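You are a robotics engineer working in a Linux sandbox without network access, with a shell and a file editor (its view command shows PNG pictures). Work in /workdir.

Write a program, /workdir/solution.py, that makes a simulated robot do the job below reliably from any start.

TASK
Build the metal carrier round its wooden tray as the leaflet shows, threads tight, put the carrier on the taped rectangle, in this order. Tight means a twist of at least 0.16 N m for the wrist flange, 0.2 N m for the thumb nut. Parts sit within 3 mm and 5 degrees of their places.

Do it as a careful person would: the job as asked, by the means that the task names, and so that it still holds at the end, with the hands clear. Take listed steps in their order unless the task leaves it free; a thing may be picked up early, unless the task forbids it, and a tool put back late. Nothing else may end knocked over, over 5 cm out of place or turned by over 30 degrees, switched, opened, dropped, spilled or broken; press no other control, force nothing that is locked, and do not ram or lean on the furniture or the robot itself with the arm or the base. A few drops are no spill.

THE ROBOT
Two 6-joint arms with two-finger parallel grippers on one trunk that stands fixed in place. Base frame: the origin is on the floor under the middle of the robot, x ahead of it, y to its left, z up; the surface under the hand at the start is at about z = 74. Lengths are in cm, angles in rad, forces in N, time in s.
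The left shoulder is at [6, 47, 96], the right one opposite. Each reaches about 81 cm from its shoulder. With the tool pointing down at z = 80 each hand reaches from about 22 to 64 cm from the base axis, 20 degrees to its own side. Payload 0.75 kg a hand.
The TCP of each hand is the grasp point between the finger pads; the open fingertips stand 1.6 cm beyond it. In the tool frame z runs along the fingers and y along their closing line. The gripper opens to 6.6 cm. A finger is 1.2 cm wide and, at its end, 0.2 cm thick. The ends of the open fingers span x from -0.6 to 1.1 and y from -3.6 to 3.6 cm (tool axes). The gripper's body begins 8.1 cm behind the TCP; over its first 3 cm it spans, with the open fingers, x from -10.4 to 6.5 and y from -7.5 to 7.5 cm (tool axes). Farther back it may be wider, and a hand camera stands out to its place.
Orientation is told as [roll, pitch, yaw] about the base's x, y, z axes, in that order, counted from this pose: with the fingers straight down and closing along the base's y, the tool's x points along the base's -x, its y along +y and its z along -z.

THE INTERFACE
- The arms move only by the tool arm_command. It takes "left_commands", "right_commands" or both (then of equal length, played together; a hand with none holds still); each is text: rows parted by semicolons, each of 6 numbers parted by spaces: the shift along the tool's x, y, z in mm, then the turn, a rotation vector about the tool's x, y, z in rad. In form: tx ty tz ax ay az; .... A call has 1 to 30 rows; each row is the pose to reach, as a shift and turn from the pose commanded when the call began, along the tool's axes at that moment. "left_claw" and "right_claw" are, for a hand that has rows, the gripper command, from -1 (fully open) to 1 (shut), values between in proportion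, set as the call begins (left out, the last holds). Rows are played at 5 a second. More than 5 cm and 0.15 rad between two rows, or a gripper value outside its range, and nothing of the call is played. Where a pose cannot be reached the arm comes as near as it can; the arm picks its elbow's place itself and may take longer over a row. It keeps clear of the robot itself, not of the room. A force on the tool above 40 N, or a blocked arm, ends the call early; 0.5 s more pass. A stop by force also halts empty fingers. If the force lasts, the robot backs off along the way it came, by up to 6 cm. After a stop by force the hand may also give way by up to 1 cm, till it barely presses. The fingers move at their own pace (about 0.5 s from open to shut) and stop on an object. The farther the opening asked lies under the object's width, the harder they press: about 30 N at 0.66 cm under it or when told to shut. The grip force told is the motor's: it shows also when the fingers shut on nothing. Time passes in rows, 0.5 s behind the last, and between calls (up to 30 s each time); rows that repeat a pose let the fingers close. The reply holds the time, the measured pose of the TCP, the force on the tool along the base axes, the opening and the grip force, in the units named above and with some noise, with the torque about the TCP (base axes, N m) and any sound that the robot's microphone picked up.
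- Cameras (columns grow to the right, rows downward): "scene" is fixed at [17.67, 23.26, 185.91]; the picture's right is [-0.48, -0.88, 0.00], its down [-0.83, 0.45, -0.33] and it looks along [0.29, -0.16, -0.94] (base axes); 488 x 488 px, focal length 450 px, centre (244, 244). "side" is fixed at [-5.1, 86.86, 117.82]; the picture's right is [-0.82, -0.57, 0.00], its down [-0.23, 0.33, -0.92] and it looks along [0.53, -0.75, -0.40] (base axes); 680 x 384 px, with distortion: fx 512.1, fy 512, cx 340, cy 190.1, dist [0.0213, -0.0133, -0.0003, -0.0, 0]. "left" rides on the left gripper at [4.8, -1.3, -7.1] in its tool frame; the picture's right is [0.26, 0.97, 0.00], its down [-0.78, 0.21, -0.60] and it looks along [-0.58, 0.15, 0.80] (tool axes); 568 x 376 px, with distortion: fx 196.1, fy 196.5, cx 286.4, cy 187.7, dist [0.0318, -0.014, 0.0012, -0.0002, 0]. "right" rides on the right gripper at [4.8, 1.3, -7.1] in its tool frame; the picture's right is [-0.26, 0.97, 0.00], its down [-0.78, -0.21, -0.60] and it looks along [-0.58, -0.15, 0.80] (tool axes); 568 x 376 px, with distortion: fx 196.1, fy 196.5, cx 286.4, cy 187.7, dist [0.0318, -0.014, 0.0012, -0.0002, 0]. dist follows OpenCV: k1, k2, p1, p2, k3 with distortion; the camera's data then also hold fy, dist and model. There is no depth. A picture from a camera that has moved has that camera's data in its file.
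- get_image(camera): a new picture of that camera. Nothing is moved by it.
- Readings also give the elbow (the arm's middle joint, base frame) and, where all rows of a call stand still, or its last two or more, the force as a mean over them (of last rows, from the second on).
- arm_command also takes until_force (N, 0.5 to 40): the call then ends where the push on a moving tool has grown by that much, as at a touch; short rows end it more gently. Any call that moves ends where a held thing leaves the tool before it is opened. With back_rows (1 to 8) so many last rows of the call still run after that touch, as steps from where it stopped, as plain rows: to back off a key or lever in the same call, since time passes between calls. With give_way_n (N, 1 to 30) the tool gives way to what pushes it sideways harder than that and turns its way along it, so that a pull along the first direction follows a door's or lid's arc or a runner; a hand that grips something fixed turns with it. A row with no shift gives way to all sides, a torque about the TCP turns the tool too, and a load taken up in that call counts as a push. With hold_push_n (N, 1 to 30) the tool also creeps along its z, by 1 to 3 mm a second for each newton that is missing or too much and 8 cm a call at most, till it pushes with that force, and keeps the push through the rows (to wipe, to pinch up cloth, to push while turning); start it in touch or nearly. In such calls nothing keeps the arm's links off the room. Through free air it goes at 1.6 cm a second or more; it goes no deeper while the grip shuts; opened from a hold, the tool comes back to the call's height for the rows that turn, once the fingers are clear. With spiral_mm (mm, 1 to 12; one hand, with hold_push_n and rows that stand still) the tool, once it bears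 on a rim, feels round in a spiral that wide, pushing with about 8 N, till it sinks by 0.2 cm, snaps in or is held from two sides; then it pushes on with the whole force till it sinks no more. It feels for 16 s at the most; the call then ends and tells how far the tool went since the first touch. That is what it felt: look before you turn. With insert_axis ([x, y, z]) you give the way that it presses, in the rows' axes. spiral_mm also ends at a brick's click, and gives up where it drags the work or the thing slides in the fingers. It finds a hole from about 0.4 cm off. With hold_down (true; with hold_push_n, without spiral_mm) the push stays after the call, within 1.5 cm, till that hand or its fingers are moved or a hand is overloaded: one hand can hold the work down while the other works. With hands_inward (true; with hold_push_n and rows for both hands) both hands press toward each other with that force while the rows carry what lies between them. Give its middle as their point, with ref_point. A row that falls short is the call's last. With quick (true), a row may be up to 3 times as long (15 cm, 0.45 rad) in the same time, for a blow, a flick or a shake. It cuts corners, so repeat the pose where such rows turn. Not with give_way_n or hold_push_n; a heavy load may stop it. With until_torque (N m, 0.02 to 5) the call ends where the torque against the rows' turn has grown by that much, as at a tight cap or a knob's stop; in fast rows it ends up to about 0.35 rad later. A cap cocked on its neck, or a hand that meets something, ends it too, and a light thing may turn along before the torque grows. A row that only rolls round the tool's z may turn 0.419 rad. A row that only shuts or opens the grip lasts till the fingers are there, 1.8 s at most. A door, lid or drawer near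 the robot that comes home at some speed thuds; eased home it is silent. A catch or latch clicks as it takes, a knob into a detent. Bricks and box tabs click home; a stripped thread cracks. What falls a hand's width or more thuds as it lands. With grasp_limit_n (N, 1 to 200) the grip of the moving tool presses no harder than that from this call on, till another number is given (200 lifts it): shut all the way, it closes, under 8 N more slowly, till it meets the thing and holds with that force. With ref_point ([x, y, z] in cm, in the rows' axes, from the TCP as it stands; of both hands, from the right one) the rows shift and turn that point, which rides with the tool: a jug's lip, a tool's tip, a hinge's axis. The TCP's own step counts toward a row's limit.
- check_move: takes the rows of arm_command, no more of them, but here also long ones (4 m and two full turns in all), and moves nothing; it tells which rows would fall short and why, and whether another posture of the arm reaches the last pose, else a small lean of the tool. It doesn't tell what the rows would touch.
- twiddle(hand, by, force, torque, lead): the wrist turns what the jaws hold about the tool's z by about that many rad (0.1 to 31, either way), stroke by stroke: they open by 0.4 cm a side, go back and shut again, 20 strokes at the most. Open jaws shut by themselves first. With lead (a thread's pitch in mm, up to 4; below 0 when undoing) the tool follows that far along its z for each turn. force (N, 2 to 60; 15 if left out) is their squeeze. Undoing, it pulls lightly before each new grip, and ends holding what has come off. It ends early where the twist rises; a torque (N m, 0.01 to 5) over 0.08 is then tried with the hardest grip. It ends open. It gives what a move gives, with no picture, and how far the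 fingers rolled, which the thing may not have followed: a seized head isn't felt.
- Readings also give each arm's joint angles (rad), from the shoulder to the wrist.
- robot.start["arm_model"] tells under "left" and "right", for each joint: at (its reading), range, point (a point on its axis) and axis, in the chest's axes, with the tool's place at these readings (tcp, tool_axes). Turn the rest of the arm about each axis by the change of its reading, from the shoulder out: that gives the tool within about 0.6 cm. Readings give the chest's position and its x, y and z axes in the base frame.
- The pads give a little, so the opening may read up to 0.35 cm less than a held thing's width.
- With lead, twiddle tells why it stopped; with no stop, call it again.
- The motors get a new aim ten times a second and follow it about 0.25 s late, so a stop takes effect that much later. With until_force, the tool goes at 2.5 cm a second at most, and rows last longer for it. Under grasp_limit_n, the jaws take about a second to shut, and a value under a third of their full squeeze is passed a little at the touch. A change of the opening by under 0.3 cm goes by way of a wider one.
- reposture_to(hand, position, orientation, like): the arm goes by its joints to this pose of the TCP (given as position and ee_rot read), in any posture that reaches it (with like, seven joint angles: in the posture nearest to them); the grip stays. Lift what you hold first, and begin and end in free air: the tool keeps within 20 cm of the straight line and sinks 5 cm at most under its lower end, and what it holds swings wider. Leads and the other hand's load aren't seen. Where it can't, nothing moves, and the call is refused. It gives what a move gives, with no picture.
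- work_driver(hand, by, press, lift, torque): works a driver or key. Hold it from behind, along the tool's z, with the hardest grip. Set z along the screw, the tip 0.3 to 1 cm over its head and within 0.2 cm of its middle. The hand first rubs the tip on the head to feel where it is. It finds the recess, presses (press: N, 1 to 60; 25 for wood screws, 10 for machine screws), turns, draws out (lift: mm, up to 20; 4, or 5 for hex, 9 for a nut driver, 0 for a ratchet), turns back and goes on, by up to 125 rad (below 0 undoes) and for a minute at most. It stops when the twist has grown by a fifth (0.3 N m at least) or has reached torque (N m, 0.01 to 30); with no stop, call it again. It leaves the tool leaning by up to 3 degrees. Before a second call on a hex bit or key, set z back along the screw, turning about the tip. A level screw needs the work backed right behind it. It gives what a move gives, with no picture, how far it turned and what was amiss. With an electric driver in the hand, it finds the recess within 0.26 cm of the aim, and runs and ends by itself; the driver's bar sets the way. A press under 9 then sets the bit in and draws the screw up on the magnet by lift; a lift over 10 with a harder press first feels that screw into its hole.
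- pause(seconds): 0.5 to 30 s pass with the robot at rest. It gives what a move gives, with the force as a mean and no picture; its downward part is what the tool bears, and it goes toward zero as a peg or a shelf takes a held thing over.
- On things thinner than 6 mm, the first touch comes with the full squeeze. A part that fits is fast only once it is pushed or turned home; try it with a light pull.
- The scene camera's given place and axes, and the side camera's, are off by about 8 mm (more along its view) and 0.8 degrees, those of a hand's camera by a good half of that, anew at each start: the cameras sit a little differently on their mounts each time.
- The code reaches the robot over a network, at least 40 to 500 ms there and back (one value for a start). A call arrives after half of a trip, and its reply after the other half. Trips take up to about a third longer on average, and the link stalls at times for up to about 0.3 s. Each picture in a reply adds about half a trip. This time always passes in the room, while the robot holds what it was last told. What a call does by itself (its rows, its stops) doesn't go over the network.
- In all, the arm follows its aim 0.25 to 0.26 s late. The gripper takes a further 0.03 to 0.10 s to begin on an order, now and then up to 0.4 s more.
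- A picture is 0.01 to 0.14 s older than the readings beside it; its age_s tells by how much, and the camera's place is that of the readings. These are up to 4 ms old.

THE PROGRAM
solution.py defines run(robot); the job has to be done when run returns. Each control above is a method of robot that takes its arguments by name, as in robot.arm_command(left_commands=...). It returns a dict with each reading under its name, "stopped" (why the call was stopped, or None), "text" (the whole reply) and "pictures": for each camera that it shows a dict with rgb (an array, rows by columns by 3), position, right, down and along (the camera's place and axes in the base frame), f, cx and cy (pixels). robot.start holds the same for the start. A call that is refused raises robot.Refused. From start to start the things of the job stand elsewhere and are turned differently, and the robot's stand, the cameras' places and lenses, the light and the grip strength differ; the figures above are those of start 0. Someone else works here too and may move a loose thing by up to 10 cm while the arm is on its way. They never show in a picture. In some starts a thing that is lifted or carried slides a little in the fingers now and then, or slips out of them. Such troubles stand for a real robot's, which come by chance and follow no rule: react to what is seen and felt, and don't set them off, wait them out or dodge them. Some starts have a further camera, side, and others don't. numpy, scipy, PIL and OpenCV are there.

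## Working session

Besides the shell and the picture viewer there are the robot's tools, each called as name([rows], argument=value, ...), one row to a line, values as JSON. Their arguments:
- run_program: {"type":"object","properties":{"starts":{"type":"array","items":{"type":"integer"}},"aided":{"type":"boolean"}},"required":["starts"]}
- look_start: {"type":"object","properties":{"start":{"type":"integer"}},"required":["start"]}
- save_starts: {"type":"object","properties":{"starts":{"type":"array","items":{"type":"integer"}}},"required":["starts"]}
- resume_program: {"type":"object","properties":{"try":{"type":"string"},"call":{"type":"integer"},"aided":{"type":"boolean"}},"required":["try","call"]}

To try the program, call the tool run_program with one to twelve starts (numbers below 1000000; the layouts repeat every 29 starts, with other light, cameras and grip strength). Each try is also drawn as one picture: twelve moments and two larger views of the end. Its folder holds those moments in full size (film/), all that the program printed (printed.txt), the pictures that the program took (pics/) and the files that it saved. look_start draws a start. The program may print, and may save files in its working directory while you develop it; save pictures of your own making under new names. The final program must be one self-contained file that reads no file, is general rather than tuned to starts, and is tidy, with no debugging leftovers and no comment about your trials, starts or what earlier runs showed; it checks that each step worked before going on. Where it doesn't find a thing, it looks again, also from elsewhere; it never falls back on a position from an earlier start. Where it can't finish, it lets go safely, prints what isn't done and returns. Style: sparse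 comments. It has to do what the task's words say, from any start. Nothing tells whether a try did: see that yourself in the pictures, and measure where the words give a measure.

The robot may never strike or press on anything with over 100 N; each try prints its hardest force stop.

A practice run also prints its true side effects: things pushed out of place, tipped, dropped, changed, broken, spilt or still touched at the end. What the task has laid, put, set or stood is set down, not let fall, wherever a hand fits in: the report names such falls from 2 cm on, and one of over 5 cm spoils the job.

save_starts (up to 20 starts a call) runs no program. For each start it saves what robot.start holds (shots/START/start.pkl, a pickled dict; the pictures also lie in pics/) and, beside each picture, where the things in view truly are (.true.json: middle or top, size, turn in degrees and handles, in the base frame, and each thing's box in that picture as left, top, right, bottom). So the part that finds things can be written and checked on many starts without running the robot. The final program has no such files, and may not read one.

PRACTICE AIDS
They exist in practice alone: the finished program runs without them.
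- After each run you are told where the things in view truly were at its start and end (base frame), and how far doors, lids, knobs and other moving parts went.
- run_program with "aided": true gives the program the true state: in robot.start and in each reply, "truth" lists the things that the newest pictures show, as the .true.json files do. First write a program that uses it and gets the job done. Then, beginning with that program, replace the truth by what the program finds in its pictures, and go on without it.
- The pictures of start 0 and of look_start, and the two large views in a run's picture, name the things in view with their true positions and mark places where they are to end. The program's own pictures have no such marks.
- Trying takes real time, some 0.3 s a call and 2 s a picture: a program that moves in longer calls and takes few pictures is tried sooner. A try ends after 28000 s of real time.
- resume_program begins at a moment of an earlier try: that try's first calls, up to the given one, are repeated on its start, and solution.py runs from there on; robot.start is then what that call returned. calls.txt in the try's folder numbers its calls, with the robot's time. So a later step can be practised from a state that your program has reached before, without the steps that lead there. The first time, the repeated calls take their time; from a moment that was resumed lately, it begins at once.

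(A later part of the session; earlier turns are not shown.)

View /workdir/v/a.png

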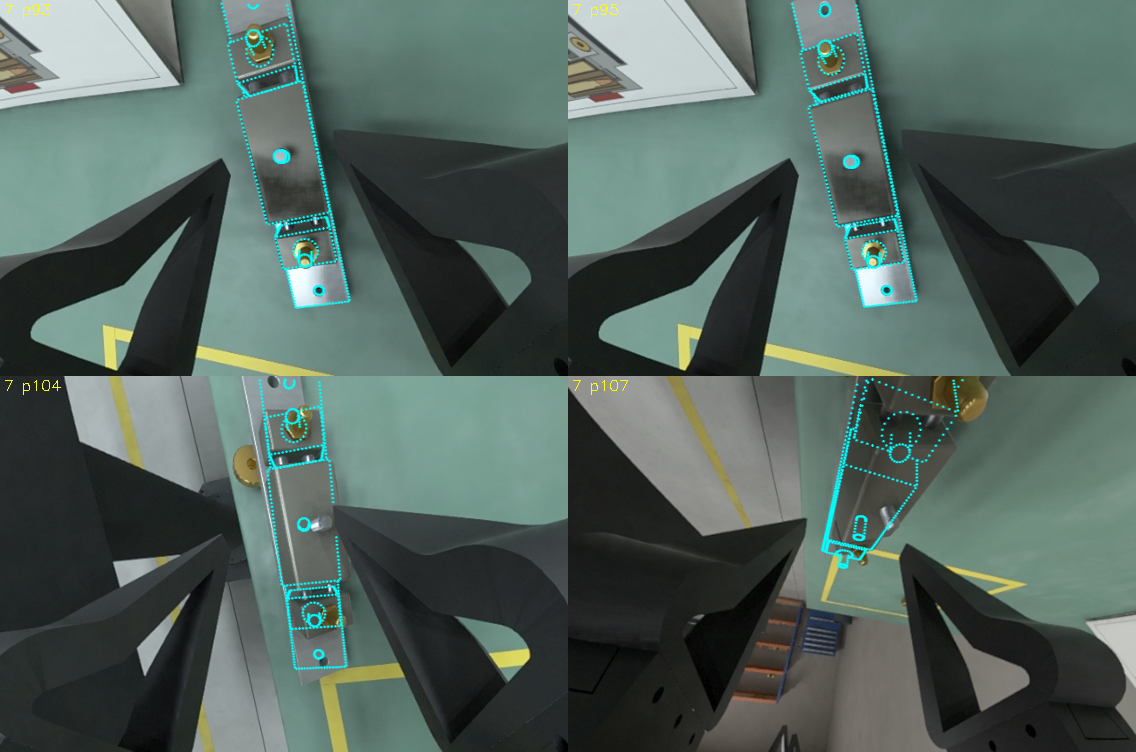

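```bash
cd /workdir && wc -l src/*.py && cat src/f_arm.py src/g_plan.py
```

```text
   174 src/a_geom.py
   129 src/b_shape.py
   226 src/c_parts.py
   215 src/d_vision.py
   147 src/e_world.py
   235 src/f_arm.py
    91 src/g_plan.py
   419 src/h_bench.py
   233 src/i_hands.py
   182 src/j_carrier.py
   524 src/k_job.py
    13 src/l_run.py
  2588 total


# ---------------------------------------------------------------- the arms

LOW = vec(-1.7, -1.2, 0.55, -1.6, 0.14, -2.93)
HIGH = vec(1.9, 1.15, 2.7, 1.6, 1.95, 2.93)
OPEN, HEAVY, HEAVY_REACH = 6.6, 2.0, 65.0
STIFFNESS = vec(np.inf, 16000, 40000, np.inf, 5000, np.inf)
SUBSETS = grid(*[(0, 1)] * 6)[1:]


class Arm(Eye):
    """An arm with its hand camera; x[:6] are the errors of its joint readings."""
    DOUBT = vec(0.012, 0.012, 0.015, 0.05, 0.05, 0.08, 0.4, 0.45, 0.45, 0.006, 0.006, 0.006)

    def __init__(self, robot, name):
        at = vec(4.805, SIGN[name] * 1.272, -7.087)
        super().__init__(name, Pose(at, Rz(np.arctan2(at[1], at[0])) @ Ry(-0.6393) @ Rz(PI / 2)))
        self.robot, self.snapped, self.biases = robot, False, [np.zeros(6)]
        self.read(robot.start)
        self.biases = []
        self.angles_of(View(robot.start["pictures"].get(name) or robot.get_image(camera=name)["pictures"][name]))
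        self.load, self.stick, self.unsure = 0.0, np.zeros(6), spread(*[0] * 6, 0.0005, 0.002, *[0.001] * 4)
        self.guess_aim(chain(name, self.q + self.lead(self.q, 0))[0], 0.15)

    def read(self, reply):
        roll, pitch, yaw = reply[self.name + "_ee_rot"]
        self.raw = Pose(reply[self.name + "_position"], Rz(yaw) @ Ry(pitch) @ Rx(roll) @ DOWN)
        self.told = self.raw.nudged(np.median(self.biases, 0))
        self.q, self.width = joints(self.name, self.told), reply[self.name + "_gripper_width"]
        self.reply, self.squeeze = reply, reply[self.name + "_finger_force"]
        self.twist = -self.told.R[:, 2] @ reply[self.name + "_moment"]
        sounds = reply.get("heard") or ""
        self.snapped = (self.snapped or "snap" in sounds or "click" in sounds) and "pop" not in sounds

    def angles_of(self, view):
        """The joint readings behind a picture. The tool's pose is read with a bias that the camera's place lacks."""
        self.told = view.told @ self.mount.inv
        self.q = joints(self.name, self.told)
        self.biases = self.biases[-20:] + [self.told.minus(self.raw)]
        return self.q

    def camera(self, q):
        tool, axes, points = chain(self.name, q + self.x[:6])
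        cam = tool @ self.mount.nudged(self.x[6:])
        return cam, np.c_[np.c_[np.cross(axes, cam.p - points), axes].T, both(tool.R)]

    @property
    def angles(self):
        return self.q + self.x[:6]

    @property
    def pose(self):
        return chain(self.name, self.angles)[0]

    def radius(self, T):
        return norm((T.p - SHOULDER[self.name])[..., :2], axis=-1)

    def strain(self, T, load=0.0):
        """How awkward these tool poses are for the arm; infinite where it cannot take them."""
        q = joints(self.name, T) - self.x[:6]
        reach = stretch(self.name, T)
        reach = np.maximum(reach, np.sqrt(UPPER ** 2 + FORE ** 2 + 2 * UPPER * FORE * np.cos(q[..., 2] - CRANK)))
        cost = (np.maximum(reach - 52, 0) / 4) ** 2 + 2 * np.maximum(reach - 57, 0) ** 2 + 0.5 * q[..., 3] ** 2
        cost += (np.maximum(0.6 - q[..., 4], 0) / 0.35) ** 2 + (np.maximum(np.abs(q[..., 5]) - 2.4, 0) / 0.6) ** 2
        cost += (load > HEAVY) * (np.maximum(self.radius(T) + 3 - HEAVY_REACH, 0) / 1.5) ** 2
        return np.where(np.all((q > LOW) & (q < HIGH), -1) & (reach < 59.3), cost, np.inf)

    def lead(self, q, way):
        """By how much the aims must lead the joints, against weight and friction, to move them that way."""
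        tool, axes, points = chain(self.name, q)
        out = Rz(SIGN[self.name] * q[..., 0])[..., :1]
        levers = (np.stack([points[..., 2, :], points[..., 3, :], tool.p], -2) - SHOULDER[self.name]) @ out
        loads = levers[..., 0] @ np.array([(0, 0.016, -0.04, 0, 0, 0), (0, 0.016, 0.052, 0, -0.1, 0),
                                           (0, 0.009, -0.012, 0, 0.1, 0)])
        sag = vec(0, 0.6, -3, 0, 0, 0) - vec(0, 16, 2.6, 0, 1.6, 0) * loads
        stick = vec(2.4, 8.7, 4.5, 3, 4, 2.8) + vec(0, 7, 2.3, 0, 0, 0) * loads
        bend = self.load * np.cross(axes, tool.p[..., None, :] - points)[..., 2] / STIFFNESS
        return (sag + way * stick) / 1000 + way * self.stick + bend

    def guess_aim(self, aim, doubt):
        """The readings do not tell the pose last commanded, so it is estimated along with the friction."""
        self.aim = aim
        self.unsure[:6], self.unsure[:, :6] = 0, 0
        self.unsure[:6, :6] = spread(*[doubt] * 3, *[doubt / 40] * 3)

    def learn(self):
        """Takes in where the joints that moved last have stopped, with nothing in the tool's way."""
        q, way = joints(self.name, self.aim), self.way
        tool, axes, points = chain(self.name, q)
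        back = np.linalg.inv(np.c_[np.cross(axes, tool.p - points), axes].T)
        H, moved = np.c_[-back, np.diag(way)], way != 0
        S = (H @ self.unsure @ H.T + back @ spread(*[0.07] * 3, *[0.0025] * 3) @ back.T + 2e-6 * np.eye(6))[moved][:, moved]
        miss = (q - self.lead(self.q, way) - self.q)[moved]
        surprise = miss @ np.linalg.solve(S, miss)
        if surprise > 30:
            self.unsure[:6, :6] += spread(*[0.05] * 3, *[0.001] * 3)
        gain = self.unsure @ H[moved].T @ np.linalg.inv(S) / max(1, surprise / 30)
        step = gain @ miss
        self.aim, self.stick = self.aim.nudged(step[:6]), self.stick + step[6:]
        self.unsure = self.unsure - gain @ H[moved] @ self.unsure + spread(*[0.005] * 3, *[1e-4] * 3, *[1e-5] * 6)

    def play(self, aims, opening=None, **options):
        """Sends aims, as the motors read them; tells whether all of them were played."""
        if opening is not None:
            options[self.name + "_claw"] = float(np.clip(1 - 2 * opening / OPEN, -1, 1))
        for i in range(0, len(aims.p), 30):
            rel, end = self.aim.inv @ aims[i:i + 30], aims[i:i + 30][-1]
            turns = log(rel.R)
            turns -= 2 * PI * unit(turns) * (np.cumsum(norm(np.diff(turns, axis=0, prepend=0), axis=1) > PI) % 2)[:, None]
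            rows = ";".join(" ".join(f"{v:.5f}" for v in row) for row in np.c_[10 * rel.p, turns])
            self.read(self.robot.arm_command(**{self.name + "_commands": rows}, **options))
            if "now the measured" in self.reply["text"]:
                self.guess_aim(self.told, 0.1)
                return False
            if self.reply["stopped"] or "out of reach" in self.reply["text"]:
                self.guess_aim(self.told, 0.5)
                return False
            carry = np.eye(12)
            carry[:6, :6] = lever(end.p - self.aim.p)
            self.aim, self.unsure = end, carry @ self.unsure @ carry.T
        return True

    def follow(self, legs, step=3.2, free=True, **options):
        """Goes along runs of joint angles; free says that the tool meets nothing on the way."""
        rows, last = [], joints(self.name, self.aim)
        for leg in legs:
            way = np.diff(leg, axis=0)
            way = np.sign(way) * (np.abs(way) * len(way) > 0.0008)
            q = leg - self.x[:6]
            aims = np.r_[[last], q + self.lead(q, np.r_[way[:1], way])]
            aims[:, 2] = np.maximum(aims[:, 2], 0.5)
            T = chain(self.name, aims)[0]
            d = T[1:].minus(T[:-1])
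            most = np.r_[3.2, np.full(len(way), step)]
            pace = np.max([norm(d[:, :3], axis=1) / most, norm(d[:, 3:], axis=1) / np.minimum(0.135, 0.07 * most),
                           np.abs(np.diff(aims[:, :3], axis=0)).max(1) / np.minimum(0.1, 0.035 * most)], 0)
            s = np.r_[0, np.cumsum(pace + 1e-9)]
            n = int(s[-1]) + 1
            marks = np.linspace(0, s[-1], n + 1)[1:]
            if n > 2:
                marks = np.interp(np.r_[np.arange(0.5, n), n], np.arange(n + 1), np.r_[0, marks])
            rows += [[np.interp(m, s, column) for column in aims.T] for m in marks]
            last = aims[-1]
        before = self.angles
        done = self.play(chain(self.name, np.array(rows + rows[-1:]))[0], **options)
        far = np.abs(leg[-1] - leg[-8:][0]) > 0.004
        self.way = way[-1] * far * done * ((self.angles - before) * way[-1] > 0.003 if len(legs) == 1 else 1)
        if free:
            self.learn()
        return done

    def straight(self, goal, start=None):
        start = start or self.pose
        d = goal.minus(start)
        count = 2 + int(norm(d[:3]) / 0.4 + norm(d[3:]) / 0.03)
        return joints(self.name, start.nudged(np.linspace(0, 1, count)[:, None] * d))

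    def line(self, goal, step=1.5, **options):
        if stretch(self.name, goal) > 60:
            raise Trouble(f"the {self.name} arm does not reach far enough")
        return self.follow([self.straight(goal)], step, **options)

    def rise(self, height, step=0.8):
        """Goes straight up, and inward as far as the arm's length and strength demand."""
        goal = self.pose.shifted(height * EZ)
        while stretch(self.name, goal) > 59.5 or self.load > HEAVY and self.radius(goal) > HEAVY_REACH:
            goal = goal.shifted(0.1 * unit((SHOULDER[self.name] - goal.p) * (1, 1, 0)))
        return self.line(goal, step, free=False)

    def settle(self, goal, points=(TIP,), within=0.07, height=0.15, tries=5, hover=0.0, lean=0.02):
        """Brings points of the tool to where the goal has them, by as few joints as will do.

        With hover it stays that much higher, so that a dip takes the points there.
        """
        urge = np.zeros(6)
        for i in range(tries + 1):
            q = self.angles
            tool, axes, hubs = chain(self.name, q)
            shifts = np.r_[np.cross(axes[:, None], tool(points) - hubs[:, None]), [tool(points) - goal(points)]]
            up = shifts[..., 2].mean(1)
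            A = np.c_[shifts[..., :2].reshape(7, -1) / within, np.r_[axes, [tool.minus(goal)[3:]]] / lean]
            A = np.c_[A - bool(hover) * np.outer(up / up[1], A[1]), (up - hover * (np.arange(7) == 6)) / height]
            slope, miss = A[:6], A[6]
            if np.abs(miss).max() < 1:
                return True
            if i < tries:
                some = SUBSETS[:, :, None] * slope
                steps = -np.linalg.solve(some @ some.swapaxes(1, 2) + 400 * np.eye(6), some @ miss[:, None])[..., 0]
                left, scatter = np.abs(miss + steps @ slope), SUBSETS @ np.square(0.002 * norm(slope, axis=1))
                step = steps[np.argmin(scatter + np.square(left).sum(1) + 100 * np.maximum(left.max(1) - 0.8, 0))]
                self.follow([np.array([q, q + step + urge * np.sign(step)])], 1.5)
                urge = np.minimum(urge + 0.001, 0.004) * ((self.angles - q) * step < 0.25 * step ** 2)
        return False

    def dip(self, z, step=0.3):
        """Goes up or down to a height by the shoulder alone; friction holds the other joints."""
        q, swing = self.angles, (self.pose.p[2] - z) / self.radius(self.pose)
        return self.follow([np.array([q, q + swing * np.eye(6)[1]])], step, free=swing < 0)

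    def rest(self, rows=2, opening=None, **options):
        """Lets each joint rest in the middle of its friction."""
        aim = chain(self.name, self.q + self.lead(self.q, 0))[0]
        d = aim.minus(self.aim)
        n = 1 + int(norm(d[:3]) / 3 + norm(d[3:]) / 0.1)
        return self.play(self.aim.nudged(np.minimum(np.arange(1, n + rows) / n, 1)[:, None] * d), opening, **options)

    def jaws(self, opening, rows=3, **options):
        return self.rest(rows, opening, **options)

    def bear(self, load):
        """Takes a change of the weight in the hand into account."""
        self.load = load
        self.unsure[:3, :3] += spread(0.02, 0.02, 0.08)

    def press(self, force):
        """Pushes straight down with about that force."""
        self.load -= force
        self.follow([np.array([self.angles, self.angles + (0, 0.001, 0.001, 0, 0, 0)])], free=False)
        self.load += force

    def sway(self, turns):
        """Swings the aim about the wrist by these small turns, a row for each."""
        wrist = Pose(self.aim.p - WRIST * self.aim.R[:, 2])
        return self.play(wrist @ Pose(R=exp(turns)) @ wrist.inv @ self.aim)

    @property
    def spun(self):
        return SIGN[self.name] * self.q[5]

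    def roll(self, angle, step=0.4, still=2, about=0.0, **options):
        """Turns the tool about its own axis, or one that lies so far beside it along the pads."""
        n = 1 + int(abs(angle) / step)
        turns = Pose(about * EX, Rz(angle * np.minimum(np.arange(1, n + 1 + still) / n, 1)))
        return self.play(self.aim @ turns @ Pose(-about * EX), **options)


# ---------------------------------------------------------------- keeping clear

def box_gaps(boxes, centres, radii):
    """The least gap between balls (last two axes) and boxes given as (rotations, middles, half sizes)."""
    R, middle, half = boxes
    flat_centres = centres.reshape(-1, 3)
    lo, hi = flat_centres.min(0) - 7, flat_centres.max(0) + 7
    extent = (np.abs(R) @ half[..., None])[..., 0]
    near = np.all((middle + extent > lo) & (middle - extent < hi), 1)
    if not near.any():
        return np.full(centres.shape[:-2], 9.0)
    R, middle, half = (a[near].astype(np.float32) for a in boxes)
    local = flat_centres.astype(np.float32) @ R.transpose(1, 2, 0).reshape(3, -1)
    d = np.abs(local.reshape(-1, 3, len(R)) - np.einsum("bi,bij->jb", middle, R)) - half.T
    gap = np.sqrt(np.square(np.maximum(d, 0)).sum(1)) + np.minimum(d.max(1), 0)
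    return (gap.min(1).reshape(centres.shape[:-1]) - radii).min(-1)


def boxes_of(placed):
    """The boxes of (shape, pose) pairs."""
    placed = [(s.boxes, T) for s, T in placed if len(s.boxes)]
    return (np.concatenate([np.zeros((0, 3, 3))] + [np.tile(T.R, (len(b), 1, 1)) for b, T in placed]),
            np.concatenate([np.zeros((0, 3))] + [T(b[:, 0]) for b, T in placed]),
            np.concatenate([np.zeros((0, 3))] + [b[:, 1] for b, T in placed]))


def arm_balls(hand, q, width, load=()):
    """Centres and radii of the balls that cover forearm, hand and load at these joint angles."""
    balls = np.vstack([hand_balls(hand, round(width, 1)), *load])
    tool, _, points = chain(hand, q)
    elbow, wrist = points[..., 2:3, :], points[..., 3:4, :]
    fore = wrist + vec(0.15, 0.35, 0.55, 0.8)[:, None] * (elbow - wrist)
    return np.concatenate([tool(balls[:, :3]), fore], -2), np.r_[balls[:, 3], [3.6] * 4]


def stand_shape():
    S = Shape()
    S.bulk((-30, 17.5), (-65, 65), (40, 84))
    for s in SIDES:
        S.bulk((-4, 15), (s * 37, s * 57), (84, 100))
    return S


def route(hand, start, goal, room, margin):
    """Joint angles to go by from start to goal; room(q) gives the gap to everything."""
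    weights = vec(50, 50, 35, 14, 18, 9)
    ends = np.array([start, goal])
    tools = chain(hand, ends)[0][:, None]
    shafts = joints(hand, tools.shifted(np.arange(0, 15, 1.5)[:, None] * EZ))
    gaps = room(shafts.reshape(-1, 6)).reshape(2, -1)
    open_up = np.minimum.accumulate(gaps, 1) > np.minimum(gaps[:, :1], margin) - 0.2
    shafts, tight = shafts[open_up], gaps[open_up] - 0.2

    def clear(q):
        away = norm((q[:, None] - shafts) * weights, axis=2)
        return room(q) >= np.minimum((tight + slope * away).min(1), margin * min(1, 0.6 + 5 * slope))

    def run(a, b):
        return np.linspace(a, b, 3 + int(norm((b - a) * weights) / 1.6))

    steps = np.r_[grid([0], [0], (2, 5, 9, 13, 17, 21, 26)), grid((-9, 0, 9), (-9, 0, 9), (1.5, 10, 20))]
    ladder = Pose(tools.p + steps @ Rz(tools.yaw[:, 0]).swapaxes(1, 2), tools.R)
    ladder = joints(hand, ladder[stretch(hand, ladder) < 58.5])
    ladder = ladder[np.all((ladder > LOW) & (ladder < HIGH), 1)]
    for count, wide, slope in ((0, 0, 0.15), (20, 0.6, 0.15), (50, 1.0, 0.08), (150, 1.4, 0.03)):
        nodes = start + np.clip(rng.uniform(-0.35, 1.35, (count, 1)), 0, 1) * (goal - start)
        d = wide * rng.normal(size=(count, 6)) * (0.15, 0.3, 0.2, 0.1, 0.08, 0.3) * rng.uniform(0.2, 1.3, (count, 1))
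        d[:, 1] = -np.abs(d[:, 1])
        d[:, 4] -= (d[:, 1] + d[:, 2]) * np.cos(nodes[:, 3])
        nodes = np.r_[ladder, np.clip(nodes + d, np.minimum(LOW + 0.1, ends.min(0)), np.maximum(HIGH - 0.1, ends.max(0)))]
        nodes = np.r_[ends, nodes[clear(nodes)]] if count else ends
        cost, good = norm((nodes[:, None] - nodes) * weights, axis=2) + 5, set()
        for _ in range(2 + 5 * count):
            before = dijkstra(cost, indices=1, return_predecessors=True)[1]
            if before[0] < 0:
                break
            path = [0]
            while path[-1] != 1:
                path.append(before[path[-1]])
            for a, b in zip(path, path[1:]):
                if (a, b) not in good and not clear(run(nodes[a], nodes[b])).all():
                    near = np.exp(-np.square(norm((nodes[[a, b], None] - nodes) * weights, axis=2) / 10))
                    cost += 6 * (np.outer(*near) + np.outer(*near[::-1])) * (cost > 0)
                    cost[a, b] = cost[b, a] = 0
                    break
                good.add((a, b))
            else:
                return [run(nodes[a], nodes[b]) for a, b in zip(path, path[1:])]
    return None
```

```bash
cd /workdir && cat src/h_bench.py
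```

```text
# ---------------------------------------------------------------- finding things

ENDS, ACROSS, ROUND = (0, PI), (-PI / 2, PI / 2), np.arange(24) * PI / 12
IN_GROOVE = spread(0.12, 0.1, 0.03, 0.001, 0.008, 0.018)
SLIDING, ASTRAY = spread(0.5, 0, 0.5, 0, 0.1, 0), spread(0.2, 0.2, 0.3, 0.03, 0.03, 0.03)
FALLEN = {"cartridge": spread(0.9, 0.2, 0.45, 0.001, 0.06, 0.05), "plate": spread(0.08, 1.2, 0.3, 0.02, 0.03, 0.02)}


class Bench:
    """The things on the table, and what the cameras tell of them."""

    def __init__(self, robot):
        self.robot, self.sightings, self.mistakes = robot, [], []
        self.left, self.right = self.arms = [Arm(robot, name) for name in SHOULDER]
        self.scene = Eye("scene", View(robot.start["pictures"]["scene"]).told)
        self.things, self.stand, self.table = [], stand_shape(), np.zeros((0, 2))
        self.parked = set()

        def make(name, shape, period, count=1, weight=0.3):
            made = [Thing(name, shape, period, weight) for _ in range(count)]
            self.things += made
            return made if count > 1 else made[0]

        self.leaflet = make("leaflet", leaflet_shape(), 2 * PI)
        self.tape = make("rectangle", tape_shape(), PI)
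        self.carrier = make("carrier", carrier_shape(), 2 * PI)
        self.tray = make("tray", tray_shape(), PI, weight=0.8)
        self.pad = make("pad", pad_shape(), PI)
        self.rack = make("rack", rack_shape(), PI)
        self.head = make("head", head_shape(), PI, weight=4.0)
        self.flange = make("flange", flange_shape(), 0)
        self.nuts = make("nut", nut_shape(), 0, 2)
        self.couplers = make("coupler", coupler_shape(), 0, 2)
        self.cartridges = make("cartridge", cartridge_shape(), 2 * PI, 5, 0.6)
        self.plates = make("plate", plate_shape(), PI, 2, 1.6)
        for i, cartridge in enumerate(self.cartridges):
            cartridge.ride(self.pad, Pose((0, PITCH * (i - 2), 1.37)), IN_GROOVE)
        for side, plate in zip(SIDES, self.plates):
            plate.ride(self.rack, Pose((2.5 * side, 0, 1)), spread(0.05, 0.25, 0.03, 0.003, 0.02, 0.01))
        self.nooks = [(t.name, t.base, t.rel) for t in self.cartridges + self.plates]

    def placed(self, *but):
        return [t for t in self.things if t.known and not any(t.on(b) for b in but)]

    def loose(self):
        return [t for t in (self.head, self.flange, *self.nuts, *self.couplers) if t.mark]

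    @contextlib.contextmanager
    def supposing(self, *built):
        """Takes (thing, seat) pairs as built in; this and all that is done to the things is undone afterwards."""
        saved = [(t, dict(vars(t))) for t in self.things]
        for thing, seat in built:
            thing.ride(seat.base, seat.rel, seat.play)
        try:
            yield
        finally:
            for thing, state in saved:
                vars(thing).update(state)

    def picture(self, eye):
        view = View(self.robot.get_image(camera=eye.name)["pictures"][eye.name])
        view.eye, view.q = eye, eye.angles_of(view)
        return view

    def screens(self, view, cam, pose, radius, *but):
        """What may hide a thing of that size and pose, in the camera's frame."""
        out, back, to = [], cam.inv, pose.p - cam.p
        for arm in self.arms:
            if arm is view.eye or arm not in self.parked:
                out.append(((finger_shape if arm is view.eye else hand_shape)(round(arm.width, 1)), back @ arm.pose, 0.12))
        for t in self.placed():
            d = t.pose.p - cam.p
            gap = norm(d - np.clip(d @ to / (to @ to), 0, 1) * to)
            if t not in but and len(t.shape.solids) and gap < radius + t.radius:
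                out.append((t.shape, back @ t.pose, 0.06))
        return out

    def fit(self, view, thing, pose, cov, whole=False):
        """Fits a thing near a pose with that covariance; whole takes in what rides on it."""
        cam, J = view.eye.camera(view.q)
        riders = [t for t in self.things if t.base is thing]
        shape = thing.shape
        if whole and riders:
            shape = Shape().add(shape, Pose())
            shape.spots = thing.shape.spots
            for t in riders:
                shape.add(t.shape, t.rel)
        J = lever(pose.p - cam.p) @ J
        if thing.base is view.eye:
            J[:, :6] = 0
        doubt = 2 * J @ view.eye.cov @ J.T + spread(0.03, 0.03, 0.05, 0.002, 0.002, 0.002)
        others = self.screens(view, cam, pose, thing.radius, thing, *riders)
        others += [(t.shape, cam.inv @ pose @ t.rel, 0.06) for t in riders if not whole]
        fit = Fit(view, shape, cam.inv @ pose, turned(cov + doubt, cam.R.T), others)
        fit.pose, fit.doubt = cam @ fit.rel, doubt
        return fit

    def record(self, view, mark, fit):
        self.sightings.append(Sighting(view, mark, fit))
        recent = [s for s in self.sightings[:-90] if s.mark is None or any(t.mark is s.mark for t in self.things)]
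        self.sightings = recent + self.sightings[-90:]
        adjust([*self.arms, self.scene], self.sightings)

    def candidates(self, view, thing):
        """Fits at the places whose colours suit the thing best."""
        cam, lying = view.eye.camera(view.q)[0], thing in self.cartridges
        step = 0.5 if thing.period == 0 else 0.7 if lying else 1.3
        at = grid(np.arange(16, 100, step), np.arange(-85, 80, step), [TABLE + 0.5 + 0.5 * lying])
        at = at[view.inside(view.project(cam.inv(at)), -20 * (thing.period > 0)) & (cam.inv(at)[:, 2] > 5)]
        taken = boxes_of((t.shape, t.pose) for t in self.placed(thing))
        at = at[box_gaps(taken, at[:, None], 0) > 0.4] if len(at) else at
        if not len(at):
            return []
        maps = view.soften("colours", max(1, round(0.5 * step * view.f[0] / np.median(norm(at - cam.p, axis=1)))))
        yaws, z = np.arange(0, max(thing.period, 0.1) - 0.01, PI / 18), TABLE + 1.2 * lying
        scores = np.array([tint(view, thing.shape.spots, cam.inv @ flat(*at.T[:2], yaw, z), maps) for yaw in yaws]).ravel()
        tried = np.c_[np.tile(at[:, :2], (len(yaws), 1)), np.repeat(yaws, len(at))]
        best = np.argsort(-scores)[:3000]
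        best = best[peaks(tried[best] * (1, 1, 8), scores[best], 3.0, 5 + 5 * lying)]
        cov = spread(0.8 * step, 0.8 * step, 0.01, 0.001, 0.001, 0.08 if thing.period else 0.001)
        cov += lying * spread(0.4, 0.4, 0.5, 0.05, 0.05, 0)
        return [self.fit(view, thing, flat(*tried[i], z), cov, True) for i in best if scores[i] > 0.55]

    def nestled(self, view, thing):
        """Fits in the empty places that are made for such a thing, each with its base."""
        out, like = [], [t.pose.p for t in self.placed() if t.name == thing.name]
        for name, base, rel in self.nooks:
            if name == thing.name and base.known and all(norm(p - base.pose(rel.p)) > 1.5 for p in like):
                cov = turned(FALLEN.get(name, 4 * ASTRAY), base.pose.R)
                out += [(self.fit(view, thing, base.pose @ rel @ Pose(R=Rz(yaw)), cov), base)
                        for yaw in ENDS[:1 + (thing.period > PI)]]
        return out

    def hunt(self, view, thing, ease=0.0):
        """Looks for a thing all over a picture."""
        fits = self.nestled(view, thing) if thing.origin and view.eye is not self.scene else []
        if thing not in self.plates:
            fits += [(fit, self.pad if thing in self.cartridges else None) for fit in self.candidates(view, thing)]
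        share, both_ways = (0.78, 1.6) if thing in self.cartridges else (0.65, 1.45 if thing.period else 1.75)
        fits = [(f, base) for f, base in fits if f.part > 0.35 and f.share > share - ease
                and (base or f.share + f.tint > both_ways - ease)
                and all(norm(f.pose.p - p) > 2.5 for t, p in self.mistakes if t is thing)]
        if fits:
            fit, base = max(fits, key=lambda pair: pair[0].score)
            if base:
                thing.ride(base, base.pose.inv @ fit.pose, ASTRAY)
            else:
                thing.stand(fit.pose)
                self.record(view, thing.mark, fit)
        return bool(fits)

    def spot(self, view, thing, wide=(1, 5), least=0.15):
        """Fits a thing that should be about where it was, and moves it there; None where it does not show."""
        if thing.base is None:
            known = thing.mark.cov
            loose = spread(0.25, 0.25, 0.004, 0.0004, 0.0004, 0.02 if thing.period else 0.0002)
        else:
            known, loose = np.zeros((6, 6)), turned(thing.play, thing.base.pose.R)
        held, fit = thing.base in self.arms, None
        for k in wide:
            guess, cov, again = thing.pose, known + k * k * loose, k > wide[0]
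            if again and held:
                swing = lever(thing.rel.p - thing.base.grip.pad)
                guess, cov = guess.shifted(-0.6 * EZ), 2 * loose + turned(swing @ SLIDING @ swing.T, thing.base.pose.R)
            new = self.fit(view, thing, guess, cov)
            if new.part < max(least, 0.12 * again):
                break
            if new.share > (fit.share + 0.05 if fit else 0.55) and new.share + 0.4 * new.tint > 0.85 and new.off < 5:
                fit = new
                if again and held:
                    thing.home = thing.base.pose.inv @ fit.pose
                if not held:
                    break
        if fit is None:
            return None
        if thing.base is None:
            d = fit.pose.minus(thing.pose) * (1, 1, 0, 0, 0, thing.period > 0)
            if d @ np.linalg.solve(known + fit.doubt + spread(0.07, 0.07, 1, 1, 1, 0.006), d) > 25:
                thing.stand(fit.pose)
            self.record(view, thing.mark, fit)
            reconcile([thing], [view], [(view, thing, fit)])
        else:
            thing.put(fit.pose)
        return fit

    def measure(self, views, thing, near=None):
        """Measures a thing anew, along with what it rides on and with another stack near it."""
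        stack = list(dict.fromkeys((near.stack if near else []) + thing.stack))
        fits = [(view, t, self.spot(view, t, (1.5, 4) if t.base else (1, 5), 0.015)) for view in views for t in stack]
        fits = [triple for triple in fits if triple[2]]
        reconcile(stack, views, fits)
        for some in ([thing], (near or thing).stack):
            if all(t not in some for _, t, _ in fits):
                raise Unseen(some[-1])

    def spot_fingers(self, view):
        arm = view.eye
        cam, J = arm.camera(view.q)
        J = both(cam.R.T) @ lever(arm.pose.p - cam.p) @ J[:, 6:]
        cov = J @ arm.cov[6:, 6:] @ J.T + spread(0.03, 0.03, 0.03, 0.001, 0.001, 0.001)
        fit = Fit(view, finger_shape(round(arm.width, 2)), cam.inv @ arm.pose, cov)
        if fit.share > 0.45:
            self.record(view, None, fit)

    def other(self, arm):
        return next(a for a in self.arms if a is not arm)

    def room(self, arm, *but, width=None):
        """A function of joint angles: the gap between the arm and everything but these things.

        With a width it is for an empty hand opened so far, and the other arm is taken to be out of the way.
        """
        boxes = boxes_of([(self.stand, Pose())] + [(t.shape, t.pose) for t in self.placed(arm, *but)])
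        balls = []
        if width is None:
            width = arm.width
            balls = [np.c_[(arm.pose.inv @ t.pose)(t.shape.balls()[:, :3]), t.shape.balls()[:, 3]]
                     for t in self.placed() if t.on(arm)]
            centres, radii = arm_balls(self.other(arm).name, self.other(arm).angles, OPEN)
            big = radii > 1.2
            cubes = np.tile(I3, (big.sum(), 1, 1)), centres[big], radii[big, None] + 2 * np.ones(3)
            boxes = [np.concatenate(pair) for pair in zip(boxes, cubes)]

        def gaps(q):
            out = [np.zeros(0)]
            for i in range(0, len(q), 24):
                centres, radii = arm_balls(arm.name, q[i:i + 24], width, balls)
                out.append(np.minimum(box_gaps(boxes, centres, radii), (centres[..., 2] - radii).min(-1) - TABLE))
            return np.concatenate(out)
        return gaps

    def margin(self, arm):
        J = arm.camera(arm.q)[1][:3]
        return 1.5 + min(3.5, 2 * np.sqrt(np.trace(J @ arm.cov @ J.T)))

    def go(self, arm, goal, step=3.2):
        """Takes the tool to a pose by a free way."""
        self.parked.discard(arm)
        for _ in range(3):
            legs = route(arm.name, arm.angles, joints(arm.name, goal), self.room(arm), self.margin(arm))
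            if legs is None:
                raise Trouble(f"the {arm.name} arm has no free way")
            if arm.follow(legs, step):
                return
            self.check_hold(arm)
            step = 0.5 * step
        raise Trouble(f"the {arm.name} arm is held up")

    def travel(self, arm, goal):
        if self.other(arm) not in self.parked and not self.holding(self.other(arm)):
            self.park(self.other(arm))
        self.go(arm, goal, 2.4 if self.holding(arm) else 3.2)

    def holding(self, arm):
        return next((t for t in self.things if t.base is arm), None)

    def check_hold(self, arm):
        thing = self.holding(arm)
        if thing and (arm.width < 0.6 * arm.grip.width or arm.squeeze < 3):
            thing.lose()
            arm.bear(0)
            raise Trouble(f"the {thing.name} has slipped out")

    def best(self, arm, poses, cost, gap):
        """Index of the cheapest of the tool poses that the arm can take with that gap to everything, or None."""
        cost = cost + arm.strain(poses)
        order = np.argsort(cost)[:np.isfinite(cost).sum()]
        room = self.room(arm)
        for i in range(0, len(order), 24):
            some = order[i:i + 24]
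            free = some[room(joints(arm.name, poses[some])) > gap]
            if len(free):
                return free[0]
        return None

    def way(self, arm, poses):
        return norm((joints(arm.name, poses) - arm.angles) * (1.5, 1.5, 1, 0.6, 0.6, 0.5), axis=-1)

    def vantages(self, arm, point, near, far, count=1500, slant=0.3):
        """Tool poses from which the hand's camera has a point in plain view."""
        lean = rng.normal(size=(count, 3)) * (slant, slant, 0) * rng.uniform(0, 1.3, (count, 1))
        R = exp(lean) @ Rz(rng.uniform(-PI, PI, count)) @ DOWN
        sight = unit(np.c_[rng.uniform(-0.25, 0.25, count), rng.uniform(-0.55, -0.2, count), np.ones(count)])
        held = arm.mount(sight * rng.uniform(near, far, (count, 1)))
        return Pose(point - (R @ held[..., None])[..., 0], R)

    def park(self, arm, turn=0):
        """Folds the arm to where it hides little of the table from the scene camera."""
        az, radius, z = grid(-SIGN[arm.name] * np.linspace(-0.7, 0.9, 9), (21, 26), (97, 104)).T
        poses = Pose(np.c_[6 + radius * np.cos(az), SHOULDER[arm.name][1] + radius * np.sin(az), z], Rz(az) @ DOWN)
        q = joints(arm.name, poses)
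        centres = np.concatenate([arm_balls(arm.name, q, OPEN)[0][:, -15:], chain(arm.name, q)[2][:, 2:4]], 1)
        eye = self.scene.mount.p
        shade = eye + (centres - eye) * (eye[2] - TABLE) / np.maximum(eye[2] - centres[..., 2:], 1)
        cost = (ramp(shade[..., 0], 14, 26) * ramp(shade[..., 0], 95, 80) * ramp(np.abs(shade[..., 1]), 68, 52)).sum(1)
        cost = cost + 3 * ramp(np.abs(poses.p[:, 1]), 47, 33) + turn * rng.uniform(0, 30, len(q))
        i = self.best(arm, poses, cost + 0.3 * self.way(arm, poses), 3.0)
        if i is not None and self.way(arm, poses[i]) > 0.1:
            self.go(arm, poses[i])
        self.parked.add(arm)

    def outline(self, view):
        """Adds what the picture shows of the table's top."""
        xy = grid(np.arange(16, 100, 0.5), np.arange(-90, 90, 0.5))
        uv = view.project(view.eye.camera(view.q)[0].inv(np.c_[xy, np.full(len(xy), TABLE)]))
        green = (view.pick(view.colours, GROUND, uv, 0) > 0.8).astype(np.uint8).reshape(-1, 360)
        green = cv2.morphologyEx(green, cv2.MORPH_OPEN, np.ones((7, 7), np.uint8))
        pts = np.r_[self.table, xy[green.ravel() > 0]]
        if len(pts) > 50:
            self.table = pts[ConvexHull(pts).vertices]

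    def inland(self, xy):
        """How far points lie within the table's edge."""
        sides = ConvexHull(self.table).equations
        return -(xy[..., :2] @ sides[:, :2].T + sides[:, 2]).max(-1)

    def missing(self):
        return [t for t in self.things if t.base is None and t.mark is None]

    def survey(self):
        """Finds all that is missing in the scene picture, with the arms out of the way."""
        for turn in range(3):
            if self.missing():
                for arm in self.arms:
                    self.park(arm, turn)
                view = self.picture(self.scene)
                for ease in (0.0, 0.1 * turn + 0.1):
                    for thing in self.missing():
                        self.hunt(view, thing, ease=ease)
                self.outline(view)

    def calibrate(self, arm, views=7):
        """Looks at the large things from many sides, to learn the errors of the arm's readings."""
        large = [t for t in (self.carrier, self.tray, self.head, self.rack) if t.mark]
        good = 0
        for i in range(2 * views):
            far = norm([(t.pose.p - SHOULDER[arm.name])[:2] for t in large], axis=1)
            target = large[np.argmin(far + rng.uniform(0, 25, len(large)) * (i > 0) - 20 * (np.arange(len(large)) == 0))]
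            poses = self.vantages(arm, target.pose.p + EZ, 24, 38, 600)
            poses = poses[np.isfinite(arm.strain(poses))]
            news = [np.linalg.slogdet(np.eye(6) + np.diag([400] * 3 + [2e5] * 3) @ J @ arm.cov @ J.T)[1]
                    for J in (arm.camera(q)[1] for q in joints(arm.name, poses))]
            k = self.best(arm, poses, 1.5 * self.way(arm, poses) - 2 * np.array(news), self.margin(arm) + 1)
            if k is None:
                continue
            self.travel(arm, poses[k])
            view = self.picture(arm)
            if good < 3:
                self.spot_fingers(view)
            if self.spot(view, target, least=0.3):
                good += 1
                for thing in (self.tape, self.flange, *large, *self.nuts):
                    if thing is not target and thing.mark and norm(thing.pose.p - arm.pose.p) < 32:
                        self.spot(view, thing, (1,), 0.4)
            if good == views:
                return
        raise Trouble(f"the {arm.name} camera does not make out the parts")

    def approach(self, point, near, far, arms, slant=0.3, rate=lambda sights: 4 * (1 - unit(sights)[:, 2])):
        """Brings the camera of one of the arms to where it sees a point well; rate judges the lines of sight."""
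        for more, arm in itertools.product((0, 10), arms):
            poses = self.vantages(arm, point, near + more, far + more, int(16000 * slant ** 2), slant)
            poses = poses[np.isfinite(arm.strain(poses))]
            eyes = poses(arm.mount.p)
            cost = self.way(arm, poses) + rate(eyes - point)
            screens = [(t.shape, t.pose) for t in self.placed() if t.radius > 5 and 2 < norm((t.pose.p - point)[:2]) < 30]
            for shape, pose in screens + [(hand_shape(OPEN), self.other(arm).pose)] * bool(self.holding(self.other(arm))):
                cost += 6 * shape.hides(pose.inv(point + 3 * EZ), pose.inv(eyes), 0.3)
            k = self.best(arm, poses, cost, self.margin(arm) + 0.5)
            if k is not None:
                self.travel(arm, poses[k])
                return arm
        return None

    def look(self, point, near=16, far=26):
        """A picture of a point from the hand that gets there more easily, or None."""
        arms = sorted(self.arms, key=lambda a: norm(point - SHOULDER[a.name]) + 10 * (a in self.parked))
        arm = self.approach(point, near, far, [a for a in arms if not self.holding(a)])
        return arm and self.picture(arm)

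    def confirm(self, thing):
        """A close view that shows a thing where it is thought to be, or None."""
        for _ in range(2):
            view = self.look(thing.pose.p + EZ, 14 + thing.radius, 22 + thing.radius)
            if view and self.spot(view, thing, least=0.25):
                return view
        return None

    def dismiss(self, thing):
        """What was taken for the thing is something else."""
        self.mistakes.append((thing, thing.pose.p))
        thing.base = thing.mark = None

    def search(self, thing):
        """Views that may show a thing: round its last places, from the scene camera, then all over the table."""
        for at in 2 * [at for at in (thing.last, thing.origin and thing.origin.p) if at is not None]:
            yield self.look(np.r_[at[:2] + rng.normal(size=2), TABLE], 24, 34)
        for turn in range(2):
            for arm in self.arms:
                self.park(arm, turn)
            yield self.picture(self.scene)
        for x, y in grid((46, 28, 64), (0, 26, 52, -26, -52)):
            yield self.look(vec(x, y, TABLE), 28, 38)

    def find(self, thing):
        for ease in (0.0, 0.15):
            for view in filter(None, self.search(thing)):
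                if self.hunt(view, thing, ease):
                    again = self.confirm(thing)
                    if again and thing.base:
                        with contextlib.suppress(Unseen):
                            self.measure([view, again], thing)
                        thing.home = thing.rel
                    if again:
                        return
                    self.dismiss(thing)
        raise Trouble(f"the {thing.name} is nowhere to be seen")
```

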